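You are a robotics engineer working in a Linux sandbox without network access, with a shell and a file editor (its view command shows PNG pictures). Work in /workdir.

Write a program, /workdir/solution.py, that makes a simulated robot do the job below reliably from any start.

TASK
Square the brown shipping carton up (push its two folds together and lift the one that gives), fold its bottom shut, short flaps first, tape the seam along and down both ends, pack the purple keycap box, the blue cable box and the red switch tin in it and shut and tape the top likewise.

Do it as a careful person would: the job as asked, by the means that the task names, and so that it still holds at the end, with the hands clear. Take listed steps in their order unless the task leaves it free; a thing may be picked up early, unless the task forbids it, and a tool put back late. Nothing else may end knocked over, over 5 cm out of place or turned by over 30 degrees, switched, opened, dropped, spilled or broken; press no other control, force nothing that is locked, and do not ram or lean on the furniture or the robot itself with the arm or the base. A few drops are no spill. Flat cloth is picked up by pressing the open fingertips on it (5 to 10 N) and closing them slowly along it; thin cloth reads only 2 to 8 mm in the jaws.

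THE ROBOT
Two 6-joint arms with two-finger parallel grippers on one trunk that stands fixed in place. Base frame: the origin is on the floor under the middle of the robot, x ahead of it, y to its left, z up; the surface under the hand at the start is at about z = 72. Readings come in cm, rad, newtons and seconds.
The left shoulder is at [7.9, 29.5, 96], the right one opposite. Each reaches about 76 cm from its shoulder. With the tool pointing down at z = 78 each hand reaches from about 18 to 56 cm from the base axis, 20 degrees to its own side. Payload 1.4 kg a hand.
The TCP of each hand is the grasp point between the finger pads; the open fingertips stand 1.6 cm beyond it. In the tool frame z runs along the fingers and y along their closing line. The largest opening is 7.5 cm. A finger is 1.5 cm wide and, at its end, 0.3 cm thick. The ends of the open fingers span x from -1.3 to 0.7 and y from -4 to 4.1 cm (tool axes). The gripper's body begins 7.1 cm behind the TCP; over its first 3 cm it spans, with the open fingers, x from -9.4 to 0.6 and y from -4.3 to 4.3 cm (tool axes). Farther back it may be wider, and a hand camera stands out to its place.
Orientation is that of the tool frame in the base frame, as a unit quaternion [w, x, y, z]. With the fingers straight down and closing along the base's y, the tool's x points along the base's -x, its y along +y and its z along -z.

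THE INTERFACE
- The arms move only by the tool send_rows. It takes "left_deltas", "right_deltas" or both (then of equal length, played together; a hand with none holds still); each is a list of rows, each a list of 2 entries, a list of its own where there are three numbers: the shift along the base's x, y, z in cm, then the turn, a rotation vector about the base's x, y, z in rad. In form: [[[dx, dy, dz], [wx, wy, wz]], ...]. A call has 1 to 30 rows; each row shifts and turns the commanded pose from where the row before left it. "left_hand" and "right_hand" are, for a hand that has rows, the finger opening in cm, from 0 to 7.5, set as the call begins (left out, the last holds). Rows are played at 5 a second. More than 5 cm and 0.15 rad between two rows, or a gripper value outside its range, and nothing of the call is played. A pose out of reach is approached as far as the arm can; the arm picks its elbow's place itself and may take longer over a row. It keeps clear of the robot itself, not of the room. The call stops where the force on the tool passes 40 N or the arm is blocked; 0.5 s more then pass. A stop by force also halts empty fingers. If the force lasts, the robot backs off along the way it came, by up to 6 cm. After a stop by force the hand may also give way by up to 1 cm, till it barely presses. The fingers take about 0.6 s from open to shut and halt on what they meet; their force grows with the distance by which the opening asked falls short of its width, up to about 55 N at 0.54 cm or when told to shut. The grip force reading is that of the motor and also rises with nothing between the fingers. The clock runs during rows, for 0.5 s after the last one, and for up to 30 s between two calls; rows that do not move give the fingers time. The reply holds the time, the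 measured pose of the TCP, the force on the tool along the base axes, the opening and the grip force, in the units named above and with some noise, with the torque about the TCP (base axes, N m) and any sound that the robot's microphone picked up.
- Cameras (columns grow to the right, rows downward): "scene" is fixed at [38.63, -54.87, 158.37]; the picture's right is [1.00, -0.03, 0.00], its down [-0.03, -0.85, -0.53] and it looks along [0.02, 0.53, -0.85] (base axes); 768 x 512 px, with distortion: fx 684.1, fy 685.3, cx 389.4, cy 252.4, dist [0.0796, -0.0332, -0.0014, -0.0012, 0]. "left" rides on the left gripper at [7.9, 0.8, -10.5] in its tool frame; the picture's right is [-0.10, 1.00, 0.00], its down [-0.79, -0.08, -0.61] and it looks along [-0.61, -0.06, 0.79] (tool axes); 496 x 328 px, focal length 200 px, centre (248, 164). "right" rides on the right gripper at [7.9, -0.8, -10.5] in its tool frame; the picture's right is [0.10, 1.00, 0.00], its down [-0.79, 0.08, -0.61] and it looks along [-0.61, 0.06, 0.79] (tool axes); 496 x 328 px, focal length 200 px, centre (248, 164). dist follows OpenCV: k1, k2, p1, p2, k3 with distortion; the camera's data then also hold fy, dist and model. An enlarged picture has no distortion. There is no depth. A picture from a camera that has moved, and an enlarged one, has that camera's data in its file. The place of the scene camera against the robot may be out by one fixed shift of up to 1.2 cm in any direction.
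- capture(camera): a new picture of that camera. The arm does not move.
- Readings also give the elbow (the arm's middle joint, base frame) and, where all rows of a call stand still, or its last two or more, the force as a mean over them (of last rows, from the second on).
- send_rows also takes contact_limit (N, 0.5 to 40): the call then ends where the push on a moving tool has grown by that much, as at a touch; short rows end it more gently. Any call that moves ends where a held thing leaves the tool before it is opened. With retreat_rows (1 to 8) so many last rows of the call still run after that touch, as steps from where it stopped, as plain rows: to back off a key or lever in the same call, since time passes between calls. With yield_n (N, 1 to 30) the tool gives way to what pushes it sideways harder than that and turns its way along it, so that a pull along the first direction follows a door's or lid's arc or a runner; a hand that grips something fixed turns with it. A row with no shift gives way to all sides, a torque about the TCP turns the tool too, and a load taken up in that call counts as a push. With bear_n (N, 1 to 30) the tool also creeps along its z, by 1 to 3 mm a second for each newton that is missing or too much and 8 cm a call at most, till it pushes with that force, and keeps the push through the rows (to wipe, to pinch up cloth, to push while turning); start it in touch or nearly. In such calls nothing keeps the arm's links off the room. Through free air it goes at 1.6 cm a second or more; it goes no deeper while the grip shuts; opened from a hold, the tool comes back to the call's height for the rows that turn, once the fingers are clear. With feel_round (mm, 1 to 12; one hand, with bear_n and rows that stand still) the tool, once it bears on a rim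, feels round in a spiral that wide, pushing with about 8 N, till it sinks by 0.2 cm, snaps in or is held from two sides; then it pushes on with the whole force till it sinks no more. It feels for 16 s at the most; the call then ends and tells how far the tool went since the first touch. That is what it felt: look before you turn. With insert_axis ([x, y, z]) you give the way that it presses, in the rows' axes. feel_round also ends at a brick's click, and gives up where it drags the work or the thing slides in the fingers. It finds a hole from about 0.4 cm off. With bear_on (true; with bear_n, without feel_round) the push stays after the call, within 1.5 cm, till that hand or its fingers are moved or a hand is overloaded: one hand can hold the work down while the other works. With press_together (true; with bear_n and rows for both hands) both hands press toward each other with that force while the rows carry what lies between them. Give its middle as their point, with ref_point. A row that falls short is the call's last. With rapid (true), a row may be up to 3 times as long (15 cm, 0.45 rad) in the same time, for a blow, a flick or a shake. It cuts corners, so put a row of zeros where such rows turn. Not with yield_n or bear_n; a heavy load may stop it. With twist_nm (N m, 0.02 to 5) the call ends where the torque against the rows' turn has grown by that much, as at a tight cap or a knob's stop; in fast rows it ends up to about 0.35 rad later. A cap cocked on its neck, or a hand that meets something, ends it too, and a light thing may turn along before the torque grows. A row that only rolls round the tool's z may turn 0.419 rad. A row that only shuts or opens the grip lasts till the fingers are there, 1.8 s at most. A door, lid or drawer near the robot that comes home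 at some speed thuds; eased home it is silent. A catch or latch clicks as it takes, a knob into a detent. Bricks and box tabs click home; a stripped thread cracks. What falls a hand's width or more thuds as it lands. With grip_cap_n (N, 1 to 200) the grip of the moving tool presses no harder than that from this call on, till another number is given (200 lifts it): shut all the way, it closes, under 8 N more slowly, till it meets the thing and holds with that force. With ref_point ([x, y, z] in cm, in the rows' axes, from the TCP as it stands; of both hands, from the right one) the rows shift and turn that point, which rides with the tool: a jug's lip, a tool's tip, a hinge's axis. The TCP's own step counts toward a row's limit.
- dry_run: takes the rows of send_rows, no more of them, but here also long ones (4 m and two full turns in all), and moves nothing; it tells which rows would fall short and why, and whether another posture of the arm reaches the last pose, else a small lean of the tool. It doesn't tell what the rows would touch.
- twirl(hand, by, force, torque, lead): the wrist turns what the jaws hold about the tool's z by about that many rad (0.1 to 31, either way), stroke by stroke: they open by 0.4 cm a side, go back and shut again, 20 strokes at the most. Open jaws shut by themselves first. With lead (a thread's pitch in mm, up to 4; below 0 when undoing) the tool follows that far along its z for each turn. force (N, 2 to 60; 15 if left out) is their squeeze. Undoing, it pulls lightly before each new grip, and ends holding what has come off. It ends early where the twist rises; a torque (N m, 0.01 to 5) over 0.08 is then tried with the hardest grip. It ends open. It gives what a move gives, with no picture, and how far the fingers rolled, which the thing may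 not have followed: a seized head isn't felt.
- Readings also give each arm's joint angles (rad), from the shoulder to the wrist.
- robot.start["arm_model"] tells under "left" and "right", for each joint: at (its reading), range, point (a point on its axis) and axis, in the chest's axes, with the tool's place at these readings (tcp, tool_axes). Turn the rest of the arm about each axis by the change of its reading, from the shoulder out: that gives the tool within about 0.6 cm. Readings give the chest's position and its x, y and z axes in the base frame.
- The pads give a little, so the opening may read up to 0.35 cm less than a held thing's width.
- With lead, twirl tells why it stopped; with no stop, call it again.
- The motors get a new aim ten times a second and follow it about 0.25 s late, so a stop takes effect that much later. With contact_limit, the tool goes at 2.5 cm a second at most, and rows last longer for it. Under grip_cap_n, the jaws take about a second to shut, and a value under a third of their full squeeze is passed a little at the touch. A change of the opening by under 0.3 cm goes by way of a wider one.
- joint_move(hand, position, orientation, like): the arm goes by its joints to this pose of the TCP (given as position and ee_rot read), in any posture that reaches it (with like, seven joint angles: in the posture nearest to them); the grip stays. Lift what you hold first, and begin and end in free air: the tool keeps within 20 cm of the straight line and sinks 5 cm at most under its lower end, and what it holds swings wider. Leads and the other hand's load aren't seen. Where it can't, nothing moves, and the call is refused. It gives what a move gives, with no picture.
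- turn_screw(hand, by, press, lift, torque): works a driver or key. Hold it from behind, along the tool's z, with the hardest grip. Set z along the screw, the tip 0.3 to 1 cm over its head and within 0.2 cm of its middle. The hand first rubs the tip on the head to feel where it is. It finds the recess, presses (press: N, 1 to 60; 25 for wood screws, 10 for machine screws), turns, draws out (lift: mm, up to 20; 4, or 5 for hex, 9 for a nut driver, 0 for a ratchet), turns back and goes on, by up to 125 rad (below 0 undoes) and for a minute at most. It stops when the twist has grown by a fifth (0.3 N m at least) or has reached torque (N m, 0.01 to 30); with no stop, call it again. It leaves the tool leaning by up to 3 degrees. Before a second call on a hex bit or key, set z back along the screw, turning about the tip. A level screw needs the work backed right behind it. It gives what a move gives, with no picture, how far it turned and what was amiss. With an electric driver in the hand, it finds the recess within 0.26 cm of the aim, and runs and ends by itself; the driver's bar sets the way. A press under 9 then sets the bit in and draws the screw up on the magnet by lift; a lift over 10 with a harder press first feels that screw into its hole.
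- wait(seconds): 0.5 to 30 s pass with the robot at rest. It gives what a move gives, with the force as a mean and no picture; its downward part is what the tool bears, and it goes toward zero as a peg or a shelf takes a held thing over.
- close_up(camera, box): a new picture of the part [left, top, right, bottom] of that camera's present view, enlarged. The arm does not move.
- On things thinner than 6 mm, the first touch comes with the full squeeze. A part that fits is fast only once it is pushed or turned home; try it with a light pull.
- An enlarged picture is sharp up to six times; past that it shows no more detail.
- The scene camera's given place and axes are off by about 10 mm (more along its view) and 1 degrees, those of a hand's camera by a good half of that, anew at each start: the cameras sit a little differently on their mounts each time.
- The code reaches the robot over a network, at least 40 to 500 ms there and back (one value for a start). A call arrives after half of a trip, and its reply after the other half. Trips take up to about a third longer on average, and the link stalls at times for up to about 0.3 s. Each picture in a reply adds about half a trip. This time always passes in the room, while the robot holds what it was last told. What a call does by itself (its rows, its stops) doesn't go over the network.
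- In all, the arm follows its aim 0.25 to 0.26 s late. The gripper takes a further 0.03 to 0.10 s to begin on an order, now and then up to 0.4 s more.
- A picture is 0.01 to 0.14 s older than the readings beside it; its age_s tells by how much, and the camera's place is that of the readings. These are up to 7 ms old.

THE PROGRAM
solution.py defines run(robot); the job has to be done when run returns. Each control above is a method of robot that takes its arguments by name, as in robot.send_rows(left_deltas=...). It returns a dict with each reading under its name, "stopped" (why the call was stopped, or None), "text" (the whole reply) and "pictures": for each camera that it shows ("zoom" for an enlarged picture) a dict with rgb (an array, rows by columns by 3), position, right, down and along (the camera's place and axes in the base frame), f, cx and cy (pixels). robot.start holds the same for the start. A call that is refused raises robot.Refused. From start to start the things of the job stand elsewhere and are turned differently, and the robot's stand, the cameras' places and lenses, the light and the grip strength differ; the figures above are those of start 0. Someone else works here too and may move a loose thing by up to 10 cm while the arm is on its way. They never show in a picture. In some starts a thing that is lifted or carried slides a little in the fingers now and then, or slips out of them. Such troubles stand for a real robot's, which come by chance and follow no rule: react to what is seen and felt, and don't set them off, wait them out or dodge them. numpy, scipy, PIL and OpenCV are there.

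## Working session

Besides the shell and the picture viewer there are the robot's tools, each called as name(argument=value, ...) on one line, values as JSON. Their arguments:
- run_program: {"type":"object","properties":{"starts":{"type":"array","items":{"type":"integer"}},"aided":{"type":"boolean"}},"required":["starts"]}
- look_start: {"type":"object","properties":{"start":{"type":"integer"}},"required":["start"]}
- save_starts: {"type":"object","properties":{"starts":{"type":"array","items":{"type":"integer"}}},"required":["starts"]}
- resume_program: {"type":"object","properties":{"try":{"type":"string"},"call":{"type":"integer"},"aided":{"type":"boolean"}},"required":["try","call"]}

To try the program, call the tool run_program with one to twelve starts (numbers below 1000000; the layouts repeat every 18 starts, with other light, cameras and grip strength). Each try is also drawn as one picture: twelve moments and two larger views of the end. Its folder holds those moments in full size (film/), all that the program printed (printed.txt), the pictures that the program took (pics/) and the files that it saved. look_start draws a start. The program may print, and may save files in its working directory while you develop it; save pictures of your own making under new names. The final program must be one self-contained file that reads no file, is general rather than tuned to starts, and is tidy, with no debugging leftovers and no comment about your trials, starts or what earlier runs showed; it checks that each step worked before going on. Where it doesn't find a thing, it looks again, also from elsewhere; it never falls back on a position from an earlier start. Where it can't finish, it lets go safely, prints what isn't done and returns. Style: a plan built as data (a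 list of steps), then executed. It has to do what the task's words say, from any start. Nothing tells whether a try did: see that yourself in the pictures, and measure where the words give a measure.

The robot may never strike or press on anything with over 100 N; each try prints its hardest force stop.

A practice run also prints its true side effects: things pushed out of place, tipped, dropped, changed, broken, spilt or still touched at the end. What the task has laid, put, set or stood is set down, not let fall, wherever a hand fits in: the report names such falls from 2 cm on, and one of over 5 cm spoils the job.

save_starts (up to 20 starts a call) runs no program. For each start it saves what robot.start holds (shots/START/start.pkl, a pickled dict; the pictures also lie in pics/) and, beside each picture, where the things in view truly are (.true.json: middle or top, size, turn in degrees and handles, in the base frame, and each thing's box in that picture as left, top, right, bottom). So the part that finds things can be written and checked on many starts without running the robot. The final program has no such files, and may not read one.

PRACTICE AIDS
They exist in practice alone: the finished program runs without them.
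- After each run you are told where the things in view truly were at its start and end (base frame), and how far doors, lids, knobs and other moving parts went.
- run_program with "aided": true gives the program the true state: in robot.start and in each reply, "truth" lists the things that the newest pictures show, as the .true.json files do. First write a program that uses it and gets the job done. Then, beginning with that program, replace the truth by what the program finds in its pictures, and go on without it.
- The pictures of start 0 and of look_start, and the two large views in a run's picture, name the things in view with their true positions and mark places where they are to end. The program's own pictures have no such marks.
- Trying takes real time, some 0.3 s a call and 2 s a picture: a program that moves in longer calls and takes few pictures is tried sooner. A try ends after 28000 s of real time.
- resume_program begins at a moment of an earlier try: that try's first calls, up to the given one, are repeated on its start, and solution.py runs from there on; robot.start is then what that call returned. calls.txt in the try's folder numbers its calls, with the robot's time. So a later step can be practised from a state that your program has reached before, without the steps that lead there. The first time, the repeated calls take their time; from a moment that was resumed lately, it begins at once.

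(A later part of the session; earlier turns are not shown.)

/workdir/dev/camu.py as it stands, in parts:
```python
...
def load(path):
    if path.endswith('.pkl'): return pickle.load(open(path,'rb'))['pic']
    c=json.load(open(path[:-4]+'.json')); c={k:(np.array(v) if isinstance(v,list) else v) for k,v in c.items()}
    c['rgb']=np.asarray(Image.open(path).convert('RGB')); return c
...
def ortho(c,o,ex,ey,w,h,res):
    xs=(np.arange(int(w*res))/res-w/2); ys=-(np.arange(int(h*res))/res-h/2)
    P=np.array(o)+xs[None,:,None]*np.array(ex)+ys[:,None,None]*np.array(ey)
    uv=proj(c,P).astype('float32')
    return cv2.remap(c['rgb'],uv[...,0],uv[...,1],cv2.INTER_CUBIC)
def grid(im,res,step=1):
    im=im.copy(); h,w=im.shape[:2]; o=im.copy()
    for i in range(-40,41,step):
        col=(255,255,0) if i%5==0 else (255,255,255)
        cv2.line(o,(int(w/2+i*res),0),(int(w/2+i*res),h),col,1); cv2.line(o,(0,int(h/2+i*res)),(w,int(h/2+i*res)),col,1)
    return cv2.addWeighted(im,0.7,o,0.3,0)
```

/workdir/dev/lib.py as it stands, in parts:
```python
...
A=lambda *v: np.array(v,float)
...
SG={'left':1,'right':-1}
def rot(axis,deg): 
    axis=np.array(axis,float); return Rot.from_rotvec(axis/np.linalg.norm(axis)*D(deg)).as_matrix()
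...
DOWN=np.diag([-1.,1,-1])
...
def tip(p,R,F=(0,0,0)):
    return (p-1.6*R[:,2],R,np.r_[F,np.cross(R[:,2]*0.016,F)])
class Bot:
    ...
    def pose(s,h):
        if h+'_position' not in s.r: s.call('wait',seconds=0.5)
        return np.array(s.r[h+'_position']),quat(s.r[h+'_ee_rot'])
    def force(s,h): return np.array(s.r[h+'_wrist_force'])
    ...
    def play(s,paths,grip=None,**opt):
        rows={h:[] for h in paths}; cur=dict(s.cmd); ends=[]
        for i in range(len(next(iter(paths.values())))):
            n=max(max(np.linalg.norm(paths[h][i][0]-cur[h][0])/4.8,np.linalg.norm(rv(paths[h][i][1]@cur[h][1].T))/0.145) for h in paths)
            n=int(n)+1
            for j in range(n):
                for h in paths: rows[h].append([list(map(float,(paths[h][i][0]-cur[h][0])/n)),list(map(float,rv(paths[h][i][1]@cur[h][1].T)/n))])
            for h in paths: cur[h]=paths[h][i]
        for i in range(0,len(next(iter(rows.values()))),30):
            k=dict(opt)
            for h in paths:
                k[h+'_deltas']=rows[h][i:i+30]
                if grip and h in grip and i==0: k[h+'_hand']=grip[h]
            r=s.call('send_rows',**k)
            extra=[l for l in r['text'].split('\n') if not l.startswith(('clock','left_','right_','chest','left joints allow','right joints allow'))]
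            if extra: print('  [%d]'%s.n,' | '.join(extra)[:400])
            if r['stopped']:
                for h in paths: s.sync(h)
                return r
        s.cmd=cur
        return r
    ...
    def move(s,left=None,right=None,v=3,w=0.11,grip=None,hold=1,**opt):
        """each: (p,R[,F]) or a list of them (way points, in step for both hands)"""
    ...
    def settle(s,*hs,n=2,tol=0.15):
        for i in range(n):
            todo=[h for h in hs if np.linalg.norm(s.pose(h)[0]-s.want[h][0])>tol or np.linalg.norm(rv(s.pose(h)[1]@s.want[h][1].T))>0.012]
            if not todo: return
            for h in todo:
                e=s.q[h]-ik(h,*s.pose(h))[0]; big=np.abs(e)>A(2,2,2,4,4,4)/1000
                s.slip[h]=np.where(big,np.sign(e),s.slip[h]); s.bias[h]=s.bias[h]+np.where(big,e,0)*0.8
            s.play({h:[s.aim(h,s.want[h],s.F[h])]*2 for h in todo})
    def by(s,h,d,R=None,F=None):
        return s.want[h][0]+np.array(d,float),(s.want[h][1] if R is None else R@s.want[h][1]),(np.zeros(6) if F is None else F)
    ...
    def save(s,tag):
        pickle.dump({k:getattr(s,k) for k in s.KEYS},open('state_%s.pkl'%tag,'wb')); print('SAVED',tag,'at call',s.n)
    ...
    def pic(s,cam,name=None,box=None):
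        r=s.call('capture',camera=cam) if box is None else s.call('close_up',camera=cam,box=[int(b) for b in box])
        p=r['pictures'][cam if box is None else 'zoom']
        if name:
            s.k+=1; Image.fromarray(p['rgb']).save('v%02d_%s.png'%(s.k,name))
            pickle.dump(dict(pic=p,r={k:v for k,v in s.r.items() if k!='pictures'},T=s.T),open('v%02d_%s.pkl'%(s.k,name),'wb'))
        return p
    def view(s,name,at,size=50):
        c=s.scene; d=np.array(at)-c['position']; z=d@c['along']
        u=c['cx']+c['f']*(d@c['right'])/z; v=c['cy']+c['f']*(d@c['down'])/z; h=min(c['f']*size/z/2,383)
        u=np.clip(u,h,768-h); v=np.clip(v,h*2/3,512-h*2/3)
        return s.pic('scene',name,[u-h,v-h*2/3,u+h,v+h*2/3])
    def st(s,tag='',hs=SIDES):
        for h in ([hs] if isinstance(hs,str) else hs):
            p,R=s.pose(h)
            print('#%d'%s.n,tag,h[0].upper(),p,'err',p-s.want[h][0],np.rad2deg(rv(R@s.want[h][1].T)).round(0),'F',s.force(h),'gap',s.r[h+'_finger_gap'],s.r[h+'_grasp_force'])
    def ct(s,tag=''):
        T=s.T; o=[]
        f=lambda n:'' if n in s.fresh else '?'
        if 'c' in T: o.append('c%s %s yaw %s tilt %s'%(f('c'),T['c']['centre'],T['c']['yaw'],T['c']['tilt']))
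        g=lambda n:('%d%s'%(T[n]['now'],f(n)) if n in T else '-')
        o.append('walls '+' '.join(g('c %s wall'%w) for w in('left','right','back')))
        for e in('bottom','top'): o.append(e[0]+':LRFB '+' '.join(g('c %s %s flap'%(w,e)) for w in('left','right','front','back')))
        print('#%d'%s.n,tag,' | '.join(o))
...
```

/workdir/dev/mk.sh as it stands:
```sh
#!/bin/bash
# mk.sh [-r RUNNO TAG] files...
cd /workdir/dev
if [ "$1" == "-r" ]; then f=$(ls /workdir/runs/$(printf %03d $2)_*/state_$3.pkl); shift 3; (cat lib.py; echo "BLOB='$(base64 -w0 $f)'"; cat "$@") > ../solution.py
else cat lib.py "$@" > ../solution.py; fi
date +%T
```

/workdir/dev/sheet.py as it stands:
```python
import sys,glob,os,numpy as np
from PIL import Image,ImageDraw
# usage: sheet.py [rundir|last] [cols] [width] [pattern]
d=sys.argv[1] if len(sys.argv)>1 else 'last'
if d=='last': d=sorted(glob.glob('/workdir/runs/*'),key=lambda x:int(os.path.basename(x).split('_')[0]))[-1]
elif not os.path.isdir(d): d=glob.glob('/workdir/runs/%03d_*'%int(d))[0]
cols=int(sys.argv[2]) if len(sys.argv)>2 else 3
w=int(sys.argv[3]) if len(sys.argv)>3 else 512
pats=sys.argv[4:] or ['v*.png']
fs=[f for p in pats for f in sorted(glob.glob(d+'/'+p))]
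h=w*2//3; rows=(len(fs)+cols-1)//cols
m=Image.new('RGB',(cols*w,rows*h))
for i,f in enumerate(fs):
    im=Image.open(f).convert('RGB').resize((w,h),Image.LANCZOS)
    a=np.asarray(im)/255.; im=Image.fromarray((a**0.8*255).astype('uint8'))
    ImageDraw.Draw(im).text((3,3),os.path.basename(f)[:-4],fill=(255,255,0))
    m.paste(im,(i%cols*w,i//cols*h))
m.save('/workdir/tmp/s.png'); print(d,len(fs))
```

run_program(starts=[1], aided=true)

```text
start 1: the program ran to its end; ended at 36 s after 22 calls; force stops 0; side effects: oc work board is still touched; order carton right is still touched; order carton left is still touched; picture: runs/007_start1/film.png
truly, at the start (base frame, cm): brown shipping carton middle [32.3, -9.1, 73.1], turned -92.0 degrees; purple keycap box middle [34.6, 15.6, 74.4], turned 166.0 degrees; brown shipping carton inside top [28.1, -8.9, 80.7], turned -92.0 degrees; blue cable box middle [49.7, 6.5, 74.7], turned -175.0 degrees; red switch tin middle [48.9, 23.9, 74.7], turned 150.0 degrees; brown shipping carton back wall middle [31.7, -24.1, 74.0], turned to 178.0 degrees (shut 90.0, open 0.0); packing board middle [37.0, -15.3, 72.4], turned -92.0 degrees; brown shipping carton back top flap middle [40.4, -24.4, 74.0], turned to 0.0 degrees (shut 90.0, open 0.0); brown shipping carton right wall middle [31.6, -27.1, 73.3], turned to 2.0 degrees (shut 90.0, open 0.0); brown shipping carton front top flap middle [40.9, -9.4, 73.1], turned to 0.0 degrees (shut 90.0, open 0.0); brown shipping carton left wall middle [32.4, -6.1, 73.7], turned to 2.0 degrees (shut 90.0, open 0.0); brown shipping carton back bottom flap middle [23.1, -23.7, 74.0], turned to 0.0 degrees (shut 90.0, open 0.0); brown shipping carton left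 top flap middle [40.6, -6.4, 73.7], turned to 0.0 degrees (shut 90.0, open 0.0); brown shipping carton right bottom flap middle [23.4, -26.8, 73.3], turned to -0.0 degrees (shut 90.0, open 0.0); brown shipping carton front bottom flap middle [23.7, -8.8, 73.1], turned to 0.0 degrees (shut 90.0, open 0.0); brown shipping carton left bottom flap middle [24.2, -5.8, 73.7], turned to 0.0 degrees (shut 90.0, open 0.0)
truly, at the end (base frame, cm): brown shipping carton middle [33.0, -0.2, 79.0], turned -93.0 degrees; purple keycap box middle [34.6, 15.6, 74.4], turned 166.0 degrees; brown shipping carton inside top [29.0, 4.4, 85.3], turned -93.0 degrees; blue cable box middle [51.1, 9.5, 74.7], turned 149.0 degrees; red switch tin middle [48.9, 23.9, 74.7], turned 150.0 degrees; brown shipping carton left wall middle [33.2, 2.6, 77.8], turned to 2.0 degrees (shut 90.0, open 0.0); brown shipping carton right wall middle [32.1, -14.9, 89.5], turned to 2.0 degrees (shut 90.0, open 0.0); brown shipping carton left top flap middle [41.4, 2.1, 77.8], turned to 0.0 degrees (shut 90.0, open 0.0); brown shipping carton left bottom flap middle [24.9, 3.1, 77.8], turned to 0.0 degrees (shut 90.0, open 0.0); brown shipping carton back wall middle [32.3, -12.0, 88.3], turned to 178.0 degrees (shut 90.0, open 0.0); brown shipping carton right bottom flap middle [23.9, -14.4, 89.5], turned to -0.0 degrees (shut 90.0, open 0.0); brown shipping carton right top flap middle [40.3, -15.4, 89.5], turned to -0.0 degrees (shut 90.0, open 0.0); brown shipping carton front top flap middle [41.6, -0.8, 79.0], turned to 0.0 degrees (shut 90.0, open 0.0); brown shipping carton front bottom flap middle [24.4, 0.3, 79.0], turned to 0.0 degrees (shut 90.0, open 0.0); brown shipping carton back bottom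 flap middle [23.7, -11.5, 88.3], turned to 0.0 degrees (shut 90.0, open 0.0); brown shipping carton back top flap middle [40.9, -12.5, 88.3], turned to 0.0 degrees (shut 90.0, open 0.0)
truly, parts that move: brown shipping carton back wall turns from 90 (shut) to 0 (open) degrees: 178 at the start, 178 to 178 on the way, 178 at the end; brown shipping carton back top flap turns from 90 (shut) to 0 (open) degrees: 0 at the start, 0 to 0 on the way, 0 at the end; brown shipping carton right wall turns from 90 (shut) to 0 (open) degrees: 2 at the start, 2 to 2 on the way, 2 at the end; brown shipping carton front top flap turns from 90 (shut) to 0 (open) degrees: 0 at the start, 0 to 0 on the way, 0 at the end; brown shipping carton left wall turns from 90 (shut) to 0 (open) degrees: 2 at the start, 2 to 2 on the way, 2 at the end; brown shipping carton back bottom flap turns from 90 (shut) to 0 (open) degrees: 0 at the start, 0 to 0 on the way, 0 at the end; brown shipping carton left top flap turns from 90 (shut) to 0 (open) degrees: 0 at the start, 0 to 0 on the way, 0 at the end; brown shipping carton right bottom flap turns from 90 (shut) to 0 (open) degrees: -0 at the start, -0 to -0 on the way, -0 at the end

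#9 push R [ 31.43 -29.7   74.79] err [0.   0.58 0.38] [ 2. -0. -1.] F [ 0.5 -8.9 -0.2] gap 0.0 43.0
#9  c [32.8, -4.0, 73.1] yaw -93.0 tilt 0 | walls 2 2 178 | b:LRFB 0 0 0 0 | t:LRFB 0 - 0 0
#10 push L [33.51  6.49 74.77] err [ 0.14 -0.44  0.17] [-1. -0. -0.] F [-2.7 14.5  2.6] gap 0.0 42.8
#10 push R [ 31.46 -29.63  74.82] err [0.03 0.65 0.41] [ 2. -0. -0.] F [  1.1 -13.6  -0.7] gap 0.0 43.1
#10  c [32.8, -4.0, 73.1] yaw -93.0 tilt 0 | walls 2 2 178 | b:LRFB 0 0 0 0 | t:LRFB 0 - 0 0
#11 lift L [33.51  6.49 74.77] err [ 0.14 -0.44  0.17] [-1. -0. -0.] F [-2.  14.6  3.1] gap 0.0 42.7
#11 lift R [ 31.59 -29.59  75.25] err [0.15 0.54 0.16] [ 2. -0. -1.] F [  0.8 -15.1  -2.4] gap 0.0 43.1
#11  c [32.8, -4.0, 73.2] yaw -93.0 tilt 1 | walls 2 2 178 | b:LRFB 0 0 0 0 | t:LRFB 0 - 0 0
#12 lift L [33.51  6.53 74.76] err [ 0.14 -0.4   0.16] [-1. -0. -0.] F [-1.8 13.9  2.1] gap 0.0 43.3
#12 lift R [ 31.54 -29.54  76.42] err [0.1  0.42 0.06] [ 2. -0. -1.] F [  0.4 -12.9  -1.5] gap 0.0 42.5
#12  c [32.8, -4.0, 73.5] yaw -93.0 tilt 2 | walls 2 2 178 | b:LRFB 0 0 0 0 | t:LRFB 0 - 0 0
#14 lift L [33.52  6.62 74.73] err [ 0.15 -0.31  0.13] [-1. -0. -0.] F [-3.3  9.1  3.5] gap 0.0 43.3
#14 lift R [ 31.59 -29.39  78.8 ] err [ 0.11 -0.09 -0.04] [ 1. -0. -0.] F [  0.6 -10.   -0.8] gap 0.0 43.4
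#14  c [32.9, -4.0, 74.2] yaw -93.0 tilt 6 | walls 2 2 178 | b:LRFB 0 0 0 0 | t:LRFB 0 - 0 0
#15 lift L [33.52  6.7  74.69] err [ 0.15 -0.23  0.09] [-0.  0. -0.] F [-1.4  5.6  2.5] gap 0.0 42.8
#15 lift R [ 31.94 -28.94  81.61] err [ 0.37 -1.41 -0.63] [-3. -2.  0.] F [ -0.1 -10.4  -0.5] gap 0.0 43.1
#15  c [33.0, -3.9, 75.1] yaw -92.0 tilt 11 | walls 2 2 178 | b:LRFB 0 0 0 0 | t:LRFB 0 - 0 0
#17 lift L [33.57  7.04 74.68] err [0.2  0.11 0.08] [0. 1. 1.] F [-0.5  6.4  7.3] gap 0.0 42.6
#17 lift R [ 33.43 -27.31  85.96] err [ 1.61 -4.47 -0.58] [-11.  -4.   0.] F [ -0.8 -18.5   3.5] gap 0.0 42.6
#17  c [33.5, -3.3, 76.4] yaw -90.0 tilt 18 | walls 2 2 178 | b:LRFB 0 0 0 0 | t:LRFB 0 0 0 0
#18 lift L [33.64  8.76 74.66] err [0.27 1.83 0.06] [4. 1. 2.] F [ 0.1 10.8 11.4] gap 0.0 42.6
#18 lift R [ 37.71 -24.26  88.12] err [ 5.51 -8.76 -0.39] [-21. -13.  -5.] F [  1.3 -27.8   9.4] gap 0.0 42.6
#18  c [35.0, -1.2, 77.1] yaw -82.0 tilt 23 | walls 2 2 178 | b:LRFB 0 0 0 0 | t:LRFB 0 0 0 0
SAVED a at call 19
#20 rel c [33.0, -0.2, 79.0] yaw -93.0 tilt 35 | walls 2 2 178 | b:LRFB 0 0 0 0 | t:LRFB 0 0 0 0
#21 5s c [33.0, -0.2, 79.0] yaw -93.0 tilt 35 | walls 2 2 178 | b:LRFB 0 0 0 0 | t:LRFB 0 0 0 0
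```

```bash
cd /workdir/dev && python3 sheet.py last 2 512
```

```text
/workdir/runs/007_start1 4
```

View /workdir/tmp/s.png

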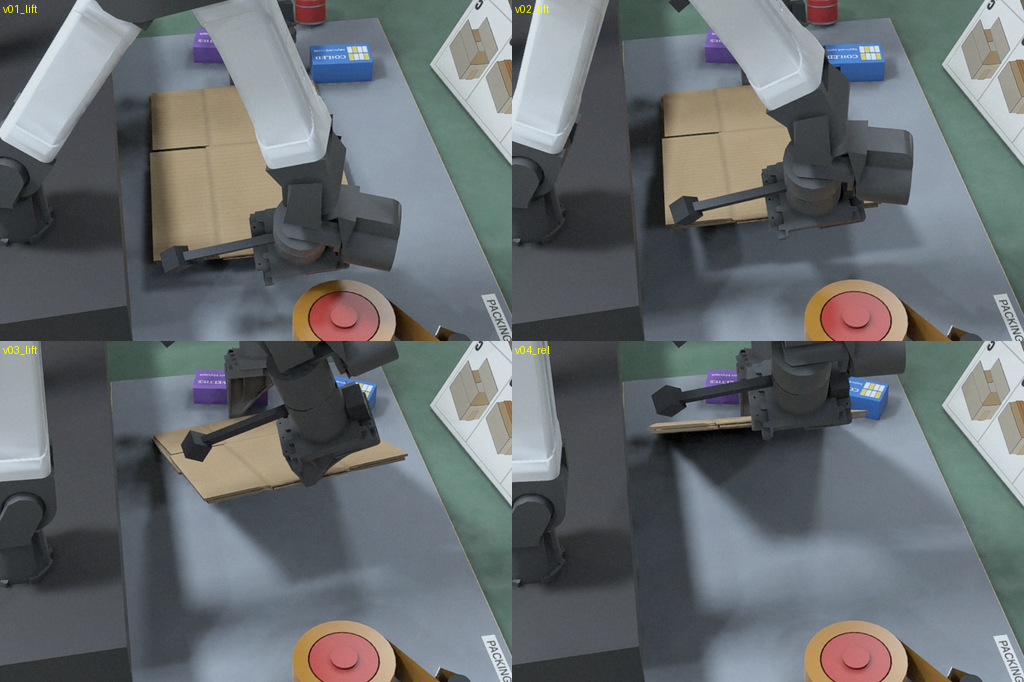

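```bash
cd /workdir/dev && head -c 1500 ../runs/007*/printed.txt; cat >> lib.py <<'E'
def cframe(b):
    c=b.T['c']; Rz=rot(Z,c['yaw']); return A(*c['centre'][:2],72.9),Rz[:,0],Rz[:,1],rot(Z,c['yaw']+90)@DOWN
def hview(b,h,name,at,size):
    p,R=b.pose(h); sg=SG[h]; d=R.T@(np.array(at)-p)-A(7.9,.8*sg,-10.5)
    z=d@A(-.61,-.06*sg,.79); u=248+200*d@A(-.1*sg,1,0)/z; v=164+200*d@A(-.79,-.08*sg,-.61)/z; r=min(100*size/z,240)
    u=np.clip(u,r,496-r); v=np.clip(v,r*.66,328-r*.66)
    return b.pic(h,name,[u-r,v-r*.66,u+r,v+r*.66])
E
cat > e5.py <<'E'
def run(robot):
    b=Bot(robot)
    o,ex,ey,base=cframe(b)
    RL=rot(ey,0)@base; RR=rot(ey,5)@base
    L=o-ex*10.5; Rr=o+ex*25.6
    b.move(right=tip(Rr+ex*1.5+Z*6,RR),left=tip(L-ex*7+Z*6,RL),grip=dict(left=0,right=0)); b.settle('left','right')
    b.move(right=tip(Rr+ex*1.5+Z*0.2,RR),v=1)
    b.move(right=tip(Rr-ex*3+Z*0.2,RR),v=1)
    o,ex,ey,base=cframe(b)
    L=o-ex*10.5-ey*7; Rr=o+ex*25.5-ey*7
    RR=rot(ey,35)@base
    b.move(right=b.by('right',ex*1.5))
    b.move(left=[tip(L-ex*1.5+Z*3,RL),tip(L-ex*1.5+Z*0.0,RL)],right=tip(Rr+ex*1.5+Z*.2,RR),v=1); b.st('side')
    hview(b,'left','L',L,14); hview(b,'right','R',Rr,14)
    b.save('a')
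    b.move(left=tip(L+ex*.3,RL),right=tip(Rr+Z*.2,RR),v=.5); b.st('touch'); b.ct()
    b.move(left=tip(L+ex*.3,RL,ex*5-Z*2),right=tip(Rr+Z*.2,RR,-ex*5),v=.5)
    hview(b,'left','L',L,10); hview(b,'right','R',Rr,10)
    for f in [5,10,15,20,25,30]:
        b.move(left=tip(L+ex*.3,RL,ex*f-Z*2),right=tip(Rr+Z*2.2,RR,-ex*f+Z),v=.5); b.st('push'); b.ct()
        if b.T['c left wall']['now']>5 or b.T['c right wall']['now']>5: break
    b.view('rel',o+ex*7,70)
    b.save('b')
E
./mk.sh e5.py
```

```text
#1 mv L [32.41  9.22 80.1 ] err [-0.52  0.28 -0.3 ] [ 1.  1. -0.] F [0.6 0.5 2.1] gap 0.0 43.3
#1 mv R [ 30.86 -36.38  80.16] err [-0.49 -0.06 -0.33] [-0.  1. -0.] F [-0.7 -0.1  1.6] gap 0.0 43.1
#3 settled L [33.25  8.76 80.59] err [ 0.32 -0.18  0.19] [-0. -0. -0.] F [-2.   1.6  0.2] gap 0.0 43.0
#3 settled R [ 30.83 -36.12  80.29] err [-0.52  0.2  -0.2 ] [ 1.  1. -0.] F [0.5 0.3 1.3] gap 0.0 43.3
#4 down R [ 30.62 -35.77  75.04] err [-0.73  0.55  0.35] [ 2.  2. -0.] F [-0.1  1.4  6.5] gap 0.0 42.8
#5 shove R [ 31.15 -29.68  74.61] err [-0.43  0.15 -0.08] [0. 1. 0.] F [ 2.7 -1.8 -1. ] gap 0.0 43.1
#5  c [32.8, -4.1, 73.1] yaw -93.0 tilt 0 | walls 2 2 178 | b:LRFB 0 0 0 0 | t:LRFB 0 - 0? 0
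#6 side L [32.93  8.59 74.63] err [-0.52  0.16  0.03] [ 0.  1. -0.] F [1.  1.  6.7] gap 0.0 43.9
#6 side R [ 31.29 -30.7   75.26] err [-0.07  0.88  0.85] [ 2.  1. -0.] F [-2.7  4.2  6.6] gap 0.0 42.9
#7 touch L [33.42  6.98 74.65] err [0.05 0.05 0.05] [-0.  0. -0.] F [-3.4  3.8  3. ] gap 0.0 43.2
#7 touch R [ 31.34 -29.94  74.8 ] err [-0.07  0.64  0.39] [ 2.  0. -0.] F [ 1.7 -1.1 -0.1] gap 0.0 43.2
#7  c [32.8, -4.1, 73.1] yaw -93.0 tilt 0 | walls 2 2 178 | b:LRFB 0 0 0 0 | t:LRFB 0 - 0 0
#8 push L [33.52  6.68 74.69] err [ 0.15 -0.25  0.09] [-1. -0. -0.] F [-1.7  6.1  2.6] gap 0.0 43.2
#8 push R [ 31.4  -29.77  74.79] err [-0.03  0.51  0.38] [ 2. -0. -0.] F [ 0.8 -6.5 -0.5] gap 0.0 43.3
#8  c [32.8, -4.0, 73.1] yaw -93.0 tilt 0 | walls 2 2 178 | b:LRFB 0 0 0 0 | t:LRFB 0 - 0 0
#9 push L [300:33:07
```

run_program(starts=[1], aided=true)

```text
start 1: the program ran to its end; ended at 23 s after 20 calls; force stops 0; side effects: none; picture: runs/008_start1/film.png
truly, at the start (base frame, cm): brown shipping carton middle [32.3, -9.1, 73.1], turned -92.0 degrees; purple keycap box middle [34.6, 15.6, 74.4], turned 166.0 degrees; brown shipping carton inside top [28.1, -8.9, 80.7], turned -92.0 degrees; blue cable box middle [49.7, 6.5, 74.7], turned -175.0 degrees; red switch tin middle [48.9, 23.9, 74.7], turned 150.0 degrees; brown shipping carton back wall middle [31.7, -24.1, 74.0], turned to 178.0 degrees (shut 90.0, open 0.0); packing board middle [37.0, -15.3, 72.4], turned -92.0 degrees; brown shipping carton back top flap middle [40.4, -24.4, 74.0], turned to 0.0 degrees (shut 90.0, open 0.0); brown shipping carton right wall middle [31.6, -27.1, 73.3], turned to 2.0 degrees (shut 90.0, open 0.0); brown shipping carton front top flap middle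 [40.9, -9.4, 73.1], turned to 0.0 degrees (shut 90.0, open 0.0); brown shipping carton left wall middle [32.4, -6.1, 73.7], turned to 2.0 degrees (shut 90.0, open 0.0); brown shipping carton back bottom flap middle [23.1, -23.7, 74.0], turned to 0.0 degrees (shut 90.0, open 0.0); brown shipping carton left top flap middle [40.6, -6.4, 73.7], turned to 0.0 degrees (shut 90.0, open 0.0); brown shipping carton right bottom flap middle [23.4, -26.8, 73.3], turned to -0.0 degrees (shut 90.0, open 0.0); brown shipping carton front bottom flap middle [23.7, -8.8, 73.1], turned to 0.0 degrees (shut 90.0, open 0.0); brown shipping carton left bottom flap middle [24.2, -5.8, 73.7], turned to 0.0 degrees (shut 90.0, open 0.0)
truly, at the end (base frame, cm): brown shipping carton middle [32.6, -4.9, 73.1], turned -95.0 degrees; purple keycap box middle [34.6, 15.6, 74.4], turned 166.0 degrees; brown shipping carton inside top [28.4, -4.6, 80.7], turned -95.0 degrees; blue cable box middle [49.8, 6.8, 74.7], turned -179.0 degrees; red switch tin middle [48.9, 23.9, 74.7], turned 150.0 degrees; brown shipping carton back bottom flap middle [22.8, -19.2, 74.0], turned to 0.0 degrees (shut 90.0, open 0.0); brown shipping carton right bottom flap middle [22.9, -22.2, 73.3], turned to -0.0 degrees (shut 90.0, open 0.0); brown shipping carton back wall middle [31.4, -19.9, 74.0], turned to 178.0 degrees (shut 90.0, open 0.0); brown shipping carton right wall middle [31.2, -22.9, 73.3], turned to 2.0 degrees (shut 90.0, open 0.0); packing board middle [37.0, -15.3, 72.4], turned -92.0 degrees; brown shipping carton back top flap middle [40.0, -20.6, 74.0], turned to 0.0 degrees (shut 90.0, open 0.0); brown shipping carton left wall middle [32.8, -1.9, 73.7], turned to 2.0 degrees (shut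 90.0, open 0.0); brown shipping carton front top flap middle [41.2, -5.6, 73.1], turned to 0.0 degrees (shut 90.0, open 0.0); brown shipping carton front bottom flap middle [24.0, -4.2, 73.1], turned to 0.0 degrees (shut 90.0, open 0.0); brown shipping carton right top flap middle [39.4, -23.5, 73.3], turned to -0.0 degrees (shut 90.0, open 0.0); brown shipping carton left top flap middle [41.1, -2.6, 73.7], turned to 0.0 degrees (shut 90.0, open 0.0)
truly, parts that move: brown shipping carton back wall turns from 90 (shut) to 0 (open) degrees: 178 at the start, 178 to 178 on the way, 178 at the end; brown shipping carton back top flap turns from 90 (shut) to 0 (open) degrees: 0 at the start, 0 to 0 on the way, 0 at the end; brown shipping carton right wall turns from 90 (shut) to 0 (open) degrees: 2 at the start, 2 to 2 on the way, 2 at the end; brown shipping carton front top flap turns from 90 (shut) to 0 (open) degrees: 0 at the start, 0 to 0 on the way, 0 at the end; brown shipping carton left wall turns from 90 (shut) to 0 (open) degrees: 2 at the start, 2 to 2 on the way, 2 at the end; brown shipping carton back bottom flap turns from 90 (shut) to 0 (open) degrees: 0 at the start, 0 to 0 on the way, 0 at the end; brown shipping carton left top flap turns from 90 (shut) to 0 (open) degrees: 0 at the start, 0 to 0 on the way, 0 at the end; brown shipping carton right bottom flap turns from 90 (shut) to 0 (open) degrees: -0 at the start, -0 to -0 on the way, -0 at the end
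  [7] right hand out of reach, approached as far as the arm can: row 5 (row 5: the arm would meet the robot's body; short by 0.6 cm and 0.052 rad)
#7 side L [28.6   7.3  78.61] err [2.36 1.15 4.11] [ 1.  0. -0.] F [ 4.4 -2.5 -2. ] gap 0.0 43.2
#7 side R [ 28.25 -33.77  74.68] err [ 4.1  -0.06  0.27] [-15.  -0.  -0.] F [ 2.2 -0.4  6.2] gap 0.0 43.2
SAVED a at call 9
#10 touch L [29.31  4.69 79.73] err [3.17 0.34 5.23] [-2. -2.  0.] F [-1.   2.4 -0.2] gap 0.0 43.2
#10 touch R [ 27.3  -31.93  74.69] err [3.07 0.29 0.28] [-15.   0.   1.] F [ 2.6 -2.   1.2] gap 0.0 43.3
#10  c [32.6, -6.2, 73.1] yaw -93.0 tilt 0 | walls 2 2 178 | b:LRFB 0 0 0 0 | t:LRFB 0 - 0 0
#14 push L [30.08  2.09 80.11] err [ 3.94 -2.26  5.61] [-7. -4.  1.] F [-3.2  2.8  1.1] gap 0.0 42.8
#14 push R [ 25.05 -29.37  77.58] err [0.82 2.85 1.17] [-8.  6. -0.] F [ 0.4 -0.4 -2. ] gap 0.0 42.9
#14  c [32.6, -4.9, 73.1] yaw -95.0 tilt 0 | walls 2 2 178 | b:LRFB 0 0 0 0 | t:LRFB 0 - 0 0
#15 push L [30.95 -1.25 81.14] err [ 4.81 -5.6   6.64] [-14.  -5.   0.] F [-2.   3.2  1.1] gap 0.0 43.9
#15 push R [ 24.57 -27.78  78.79] err [0.34 4.44 2.38] [-3.  8. -2.] F [ 0.2 -0.7 -1.8] gap 0.0 43.1
#15  c [32.6, -4.9, 73.1] yaw -95.0 tilt 0 | walls 2 2 178 | b:LRFB 0 0 0 0 | t:LRFB 0 - 0 0
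#16 push L [31.61 -4.37 82.37] err [ 5.47 -8.72  7.87] [-21.  -6.   0.] F [-2.5  3.1  0.4] gap 0.0 42.8
#16 push R [ 23.99 -26.18  80.06] err [-0.24  6.04  3.65] [ 2. 11. -3.] F [-0.8  0.1 -1.2] gap 0.0 43.4
#16  c [32.6, -4.9, 73.1] yaw -95.0 tilt 0 | walls 2 2 178 | b:LRFB 0 0 0 0 | t:LRFB 0 - 0 0
#17 push L [32.14 -7.56 84.15] err [  6.   -11.91   9.65] [-29.  -7.  -1.] F [-2.8  1.9  0.5] gap 0.0 42.8
#17 push R [ 23.66 -24.83  81.43] err [-0.57  7.39  5.02] [ 7. 14. -5.] F [-1.3  0.  -0.8] gap 0.0 43.3
#17  c [32.6, -4.9, 73.1] yaw -95.0 tilt 0 | walls 2 2 178 | b:LRFB 0 0 0 0 | t:LRFB 0 - 0 0
#18 push L [ 32.34 -10.52  86.14] err [  6.2  -14.87  11.64] [-36.  -8.  -2.] F [-1.6  3.2  0.1] gap 0.0 43.6
#18 push R [ 23.45 -23.57  82.73] err [-0.78  8.65  6.32] [11. 16. -7.] F [-0.5 -0.9 -1.8] gap 0.0 43.1
#18  c [32.6, -4.9, 73.1] yaw -95.0 tilt 0 | walls 2 2 178 | b:LRFB 0 0 0 0 | t:LRFB 0 - 0 0
#19 push L [ 32.43 -13.12  88.33] err [  6.29 -17.47  13.83] [-43.  -8.  -3.] F [-0.7  2.1 -0.2] gap 0.0 42.7
#19 push R [ 23.19 -22.32  84.22] err [-1.04  9.9   7.81] [16. 19. -9.] F [-1.3 -0.1  0. ] gap 0.0 43.6
#19  c [32.6, -4.9, 73.1] yaw -95.0 tilt 0 | walls 2 2 178 | b:LRFB 0 0 0 0 | t:LRFB 0 - 0 0
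SAVED b at call 20
```

```bash
cd /workdir/dev && python3 sheet.py last 3 496
```

```text
/workdir/runs/008_start1 5
```

View /workdir/tmp/s.png

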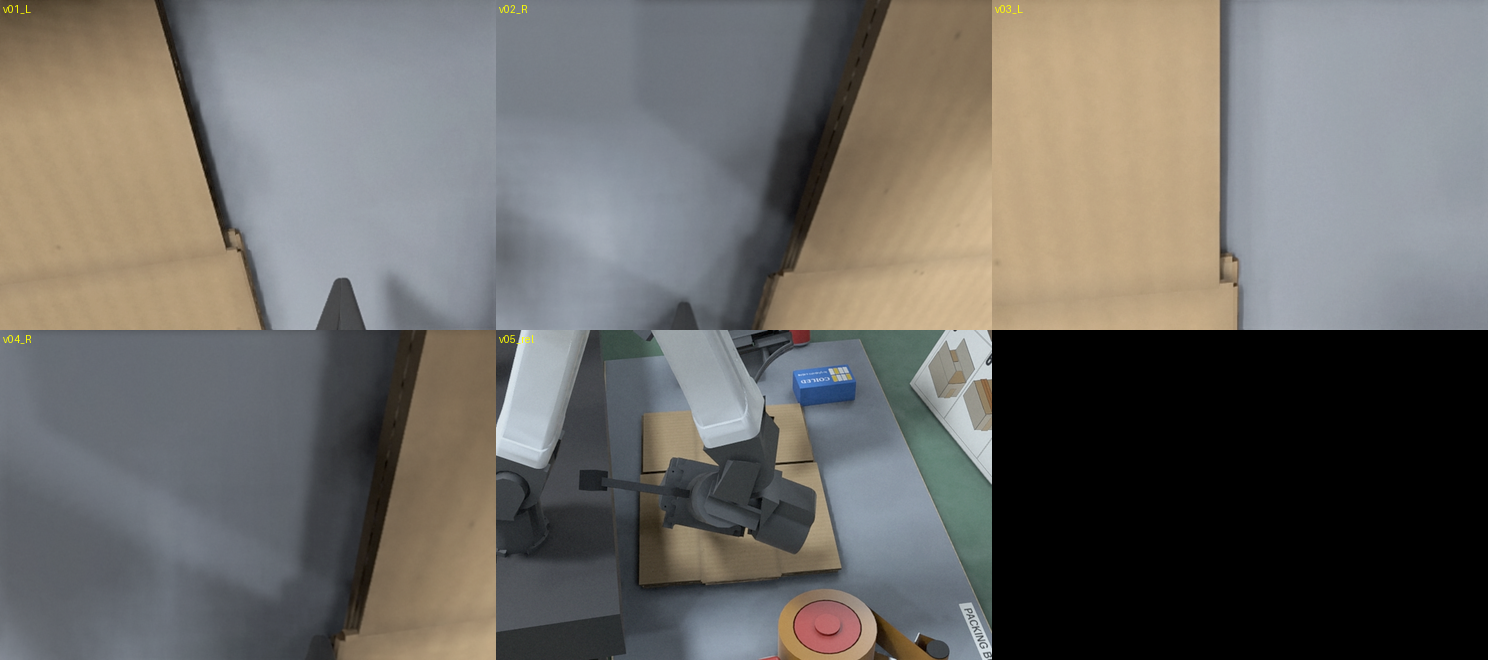

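```bash
cd /workdir/dev && cat > t.py <<'E'
from camu import *
ims=[]
for s in [1,3,8,2]:
    c=pickle.load(open(f'../shots/{s}/start.pkl','rb'))['pictures']['scene']
    c['rgb']=((c['rgb']/255.)**0.55*255).astype('uint8')
    ims.append(grid(ortho(c,[0,0,89.3],[1,0,0],[0,1,0],50,100,8),8,5))
Image.fromarray(np.hstack(ims)).save('../tmp/s.png')
E
python3 t.py
```

```text
(no output)
```

View /workdir/tmp/s.png

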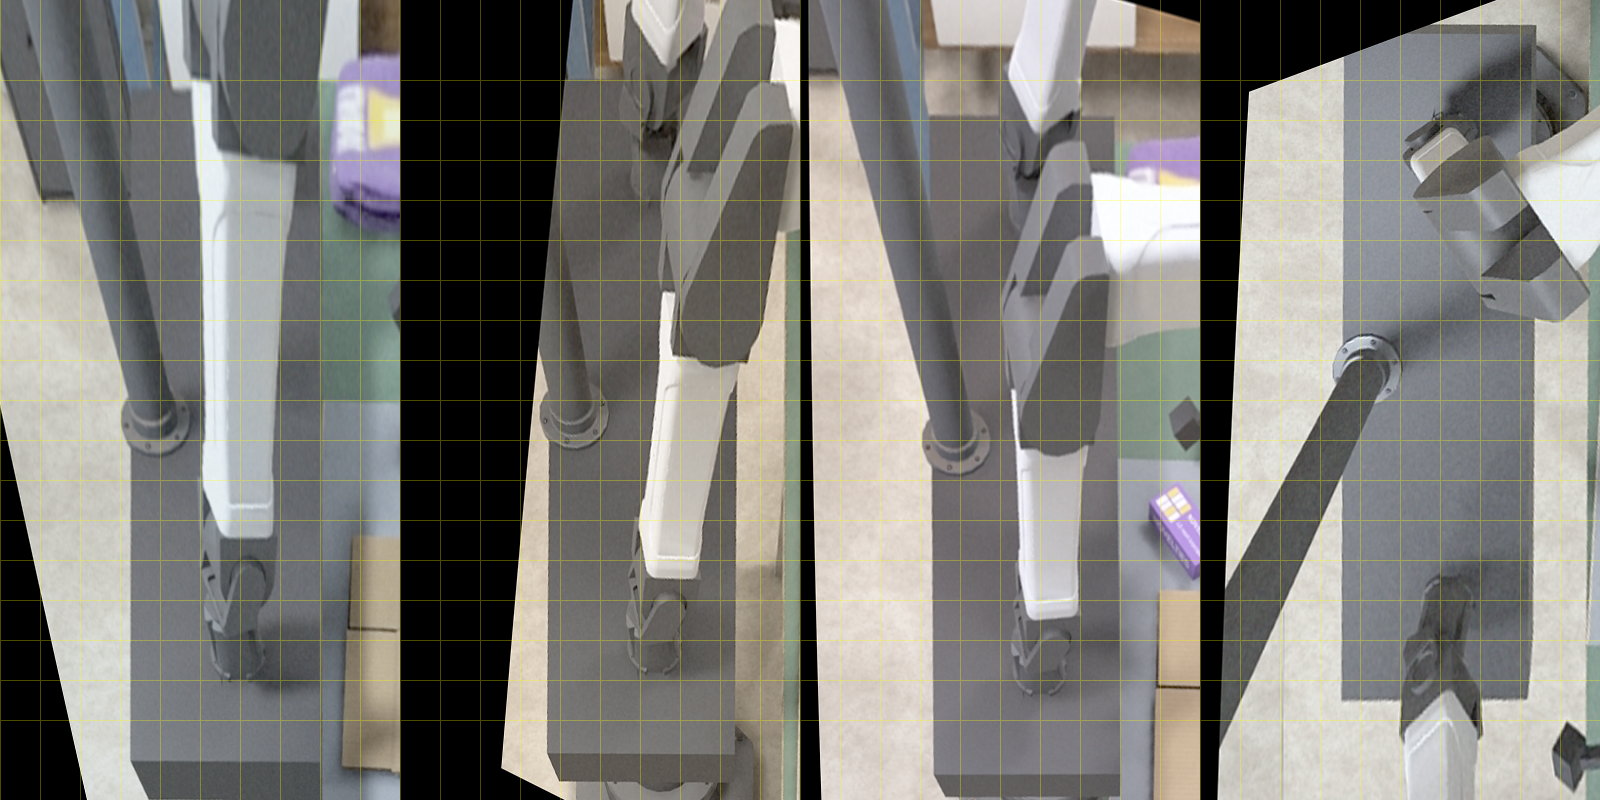

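```bash
cd /workdir/dev
python3 - <<'E'
s=open('lib.py').read()
s=s.replace("""            if r['stopped']:
""","""            if ('out of reach' in r['text'] or r['stopped']) and not s.mem.get('go_on'):
                s.st('STOP'); s.ct(); s.pic('scene','stop'); raise RuntimeError('stop')
            if r['stopped']:
""")
open('lib.py','w').write(s)
E
cat > e5.py <<'E'
def run(robot):
    b=Bot(robot)
    o,ex,ey,base=cframe(b)
    RL=rot(ey,-25)@base; RR=rot(ey,5)@base
    L=o-ex*10.5; Rr=o+ex*25.6
    b.move(right=tip(Rr+ex*1.5+Z*6,RR),left=tip(L-ex*7+Z*6,RL),grip=dict(left=0,right=0)); b.settle('left','right')
    b.move(right=tip(Rr+ex*1.5+Z*0.4,RR),v=1)
    b.move(right=tip(Rr-ex*2+Z*0.4,RR),v=1)
    o,ex,ey,base=cframe(b)
    L=o-ex*10.5; Rr=o+ex*25.5
    RR=rot(ey,30)@base
    b.move(left=[tip(L-ex*1.5+Z*3,RL),tip(L-ex*1.5-Z*0.2,RL)],right=[tip(Rr+ex*1.5+Z*2,RR),tip(Rr+ex*1.5-Z*.2,RR)],v=1); b.st('side')
    zl=(b.pose('left')[0]+1.6*RL[:,2])[2]; zr=(b.pose('right')[0]+1.6*RR[:,2])[2]; print(zl,zr)
    L[2]=zl+0.1
    b.save('a')
    for hz in [0.6,0.9]:
        Rr[2]=zr+hz
        b.move(left=tip(L-ex*1,RL),right=tip(Rr+ex*1,RR),v=.5); b.st('up')
        b.move(left=tip(L+ex*.3,RL),right=tip(Rr-ex*.5,RR),v=.5); b.st('touch'); b.ct()
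        b.move(left=tip(L+ex*.3,RL,ex*5),right=tip(Rr-ex*.5,RR,-ex*5),v=.5)
        hview(b,'left','L',L,7); hview(b,'right','R',Rr,7)
        for f in [10,20,30]:
            b.move(left=tip(L+ex*.3,RL,ex*f-Z*2),right=tip(Rr-ex*.5+Z*1.5,RR,-ex*f+Z),v=.5); b.st('push'); b.ct()
            if b.T['c left wall']['now']>5 or b.T['c right wall']['now']>5: break
        else:
            b.move(left=tip(L+ex*.3,RL,ex*5),right=tip(Rr-ex*.5,RR,-ex*5),v=.5)
            continue
        break
    b.view('rel',o+ex*7,70)
    b.save('b')
E
./mk.sh e5.py
```

```text
00:35:28
```

run_program(starts=[1], aided=true)

```text
start 1: the program ran to its end; ended at 36 s after 25 calls; force stops 0; side effects: none; picture: runs/009_start1/film.png
truly, at the start (base frame, cm): brown shipping carton middle [32.3, -9.1, 73.1], turned -92.0 degrees; purple keycap box middle [34.6, 15.6, 74.4], turned 166.0 degrees; brown shipping carton inside top [28.1, -8.9, 80.7], turned -92.0 degrees; blue cable box middle [49.7, 6.5, 74.7], turned -175.0 degrees; red switch tin middle [48.9, 23.9, 74.7], turned 150.0 degrees; brown shipping carton back wall middle [31.7, -24.1, 74.0], turned to 178.0 degrees (shut 90.0, open 0.0); packing board middle [37.0, -15.3, 72.4], turned -92.0 degrees; brown shipping carton back top flap middle [40.4, -24.4, 74.0], turned to 0.0 degrees (shut 90.0, open 0.0); brown shipping carton right wall middle [31.6, -27.1, 73.3], turned to 2.0 degrees (shut 90.0, open 0.0); brown shipping carton front top flap middle [40.9, -9.4, 73.1], turned to 0.0 degrees (shut 90.0, open 0.0); brown shipping carton left wall middle [32.4, -6.1, 73.7], turned to 2.0 degrees (shut 90.0, open 0.0); brown shipping carton back bottom flap middle [23.1, -23.7, 74.0],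 turned to 0.0 degrees (shut 90.0, open 0.0); brown shipping carton left top flap middle [40.6, -6.4, 73.7], turned to 0.0 degrees (shut 90.0, open 0.0); brown shipping carton right bottom flap middle [23.4, -26.8, 73.3], turned to -0.0 degrees (shut 90.0, open 0.0); brown shipping carton front bottom flap middle [23.7, -8.8, 73.1], turned to 0.0 degrees (shut 90.0, open 0.0); brown shipping carton left bottom flap middle [24.2, -5.8, 73.7], turned to 0.0 degrees (shut 90.0, open 0.0)
truly, at the end (base frame, cm): brown shipping carton middle [32.7, -10.4, 73.1], turned -94.0 degrees; purple keycap box middle [34.6, 15.6, 74.4], turned 166.0 degrees; brown shipping carton inside top [28.5, -10.1, 80.7], turned -94.0 degrees; blue cable box middle [49.7, 6.5, 74.7], turned -175.0 degrees; red switch tin middle [48.9, 23.9, 74.7], turned 150.0 degrees; brown shipping carton right wall middle [31.2, -28.4, 73.3], turned to 2.0 degrees (shut 90.0, open 0.0); brown shipping carton back wall middle [31.5, -25.3, 74.0], turned to 178.0 degrees (shut 90.0, open 0.0); brown shipping carton left wall middle [32.9, -7.4, 73.7], turned to 2.0 degrees (shut 90.0, open 0.0); brown shipping carton right bottom flap middle [23.0, -27.7, 73.3], turned to 0.0 degrees (shut 90.0, open 0.0); brown shipping carton back bottom flap middle [22.9, -24.7, 74.0], turned to 0.0 degrees (shut 90.0, open 0.0); brown shipping carton right top flap middle [39.5, -29.0, 73.3], turned to 0.0 degrees (shut 90.0, open 0.0); brown shipping carton left top flap middle [41.1, -8.0, 73.7], turned to 0.0 degrees (shut 90.0, open 0.0); brown shipping carton back top flap middle [40.1, -26.0, 74.0], turned to 0.0 degrees (shut 90.0, open 0.0); brown shipping carton left bottom flap middle [24.7, -6.7, 73.7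], turned to 0.0 degrees (shut 90.0, open 0.0); brown shipping carton front top flap middle [41.3, -11.1, 73.1], turned to 0.0 degrees (shut 90.0, open 0.0); brown shipping carton front bottom flap middle [24.0, -9.7, 73.1], turned to 0.0 degrees (shut 90.0, open 0.0)
truly, parts that move: brown shipping carton back wall turns from 90 (shut) to 0 (open) degrees: 178 at the start, 178 to 178 on the way, 178 at the end; brown shipping carton back top flap turns from 90 (shut) to 0 (open) degrees: 0 at the start, 0 to 0 on the way, 0 at the end; brown shipping carton right wall turns from 90 (shut) to 0 (open) degrees: 2 at the start, 2 to 2 on the way, 2 at the end; brown shipping carton front top flap turns from 90 (shut) to 0 (open) degrees: 0 at the start, 0 to 0 on the way, 0 at the end; brown shipping carton left wall turns from 90 (shut) to 0 (open) degrees: 2 at the start, 2 to 2 on the way, 2 at the end; brown shipping carton back bottom flap turns from 90 (shut) to 0 (open) degrees: 0 at the start, 0 to 0 on the way, 0 at the end; brown shipping carton left top flap turns from 90 (shut) to 0 (open) degrees: 0 at the start, 0 to 0 on the way, 0 at the end; brown shipping carton right bottom flap turns from 90 (shut) to 0 (open) degrees: -0 at the start, -0 to -0 on the way, 0 at the end
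 76.53] err [-0.26  0.49  0.04] [ 1.  0. -0.] F [ 1.6 -1.2 -2.3] gap 0.0 43.4
#8  c [32.5, -7.3, 73.1] yaw -92.0 tilt 0 | walls 2 2 178 | b:LRFB 0 0 0 0 | t:LRFB 0 - 0 0
#12 push L [33.28 -0.16 76.24] err [ 0.4  -3.73  1.52] [-8. -1. -2.] F [-2.3  2.4  1.5] gap 0.0 43.7
#12 push R [ 30.35 -29.09  79.88] err [-1.25  3.99  1.89] [11.  5. -2.] F [-1.1 -0.1 -1.7] gap 0.0 42.7
#12  c [32.7, -10.4, 73.1] yaw -94.0 tilt 0 | walls 2 2 178 | b:LRFB 0 0 0 0 | t:LRFB 0 - 0 0
#13 push L [33.31 -4.19 78.63] err [ 0.43 -7.76  3.91] [-18.  -3.  -5.] F [ 0.   0.8 -0.3] gap 0.0 43.3
#13 push R [ 30.2  -25.93  82.34] err [-1.4   7.15  4.35] [20.  7. -5.] F [ 1.7 -1.9 -0.8] gap 0.0 43.0
#13  c [32.7, -10.4, 73.1] yaw -94.0 tilt 0 | walls 2 2 178 | b:LRFB 0 0 0 0 | t:LRFB 0 - 0 0
#14 push L [33.14 -7.76 81.7 ] err [  0.26 -11.33   6.98] [-28.  -4.  -9.] F [-1.2  1.4 -0.6] gap 0.0 43.5
#14 push R [ 29.72 -23.14  84.98] err [-1.88  9.94  6.99] [29. 12. -8.] F [ 1.  -1.4 -0.1] gap 0.0 43.0
#14  c [32.7, -10.4, 73.1] yaw -94.0 tilt 0 | walls 2 2 178 | b:LRFB 0 0 0 0 | t:LRFB 0 - 0 0
#16 up L [32.52  4.52 74.74] err [-0.4  -0.35  0.02] [-1.  1. -0.] F [ 3.  -1.7 -0.9] gap 0.0 43.3
#16 up R [ 31.58 -34.42  76.84] err [0.03 0.16 0.05] [ 1.  0. -0.] F [-2.5  3.1  1.6] gap 0.0 43.1
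#17 touch L [32.8   3.23 74.92] err [-0.08 -0.34  0.2 ] [-1.  0. -0.] F [-2.9  2.   1.2] gap 0.0 42.6
#17 touch R [ 31.26 -32.79  76.74] err [-0.34  0.29 -0.05] [ 0.  0. -0.] F [ 2.4 -1.5 -0.8] gap 0.0 42.9
#17  c [32.7, -10.4, 73.1] yaw -94.0 tilt 0 | walls 2 2 178 | b:LRFB 0 0 0 0 | t:LRFB 0 - 0 0
#21 push L [33.41 -0.24 76.39] err [ 0.53 -3.81  1.67] [-8. -2. -2.] F [-3.2  2.3  1.5] gap 0.0 42.9
#21 push R [ 30.47 -29.04  80.26] err [-1.13  4.04  1.97] [11.  4. -2.] F [-0.4  0.  -2.4] gap 0.0 43.2
#21  c [32.7, -10.4, 73.1] yaw -94.0 tilt 0 | walls 2 2 178 | b:LRFB 0 0 0 0 | t:LRFB 0 - 0 0
#22 push L [33.5  -4.32 78.8 ] err [ 0.62 -7.89  4.08] [-18.  -3.  -5.] F [-1.8  1.5 -0.4] gap 0.0 43.1
#22 push R [ 30.09 -25.94  82.69] err [-1.51  7.14  4.4 ] [20.  8. -5.] F [ 1.6 -0.8 -1.1] gap 0.0 43.0
#22  c [32.7, -10.4, 73.1] yaw -94.0 tilt 0 | walls 2 2 178 | b:LRFB 0 0 0 0 | t:LRFB 0 - 0 0
#23 push L [33.25 -7.97 81.92] err [  0.37 -11.54   7.2 ] [-28.  -4.  -9.] F [-1.8  1.1 -0.8] gap 0.0 43.0
#23 push R [ 29.73 -23.21  85.33] err [-1.87  9.87  7.04] [29. 11. -8.] F [ 0.6 -1.6  0. ] gap 0.0 43.4
#23  c [32.7, -10.4, 73.1] yaw -94.0 tilt 0 | walls 2 2 178 | b:LRFB 0 0 0 0 | t:LRFB 0 - 0 0
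SAVED b at call 25
```

```bash
cd /workdir/dev && python3 sheet.py last 3 496
```

```text
/workdir/runs/009_start1 5
```

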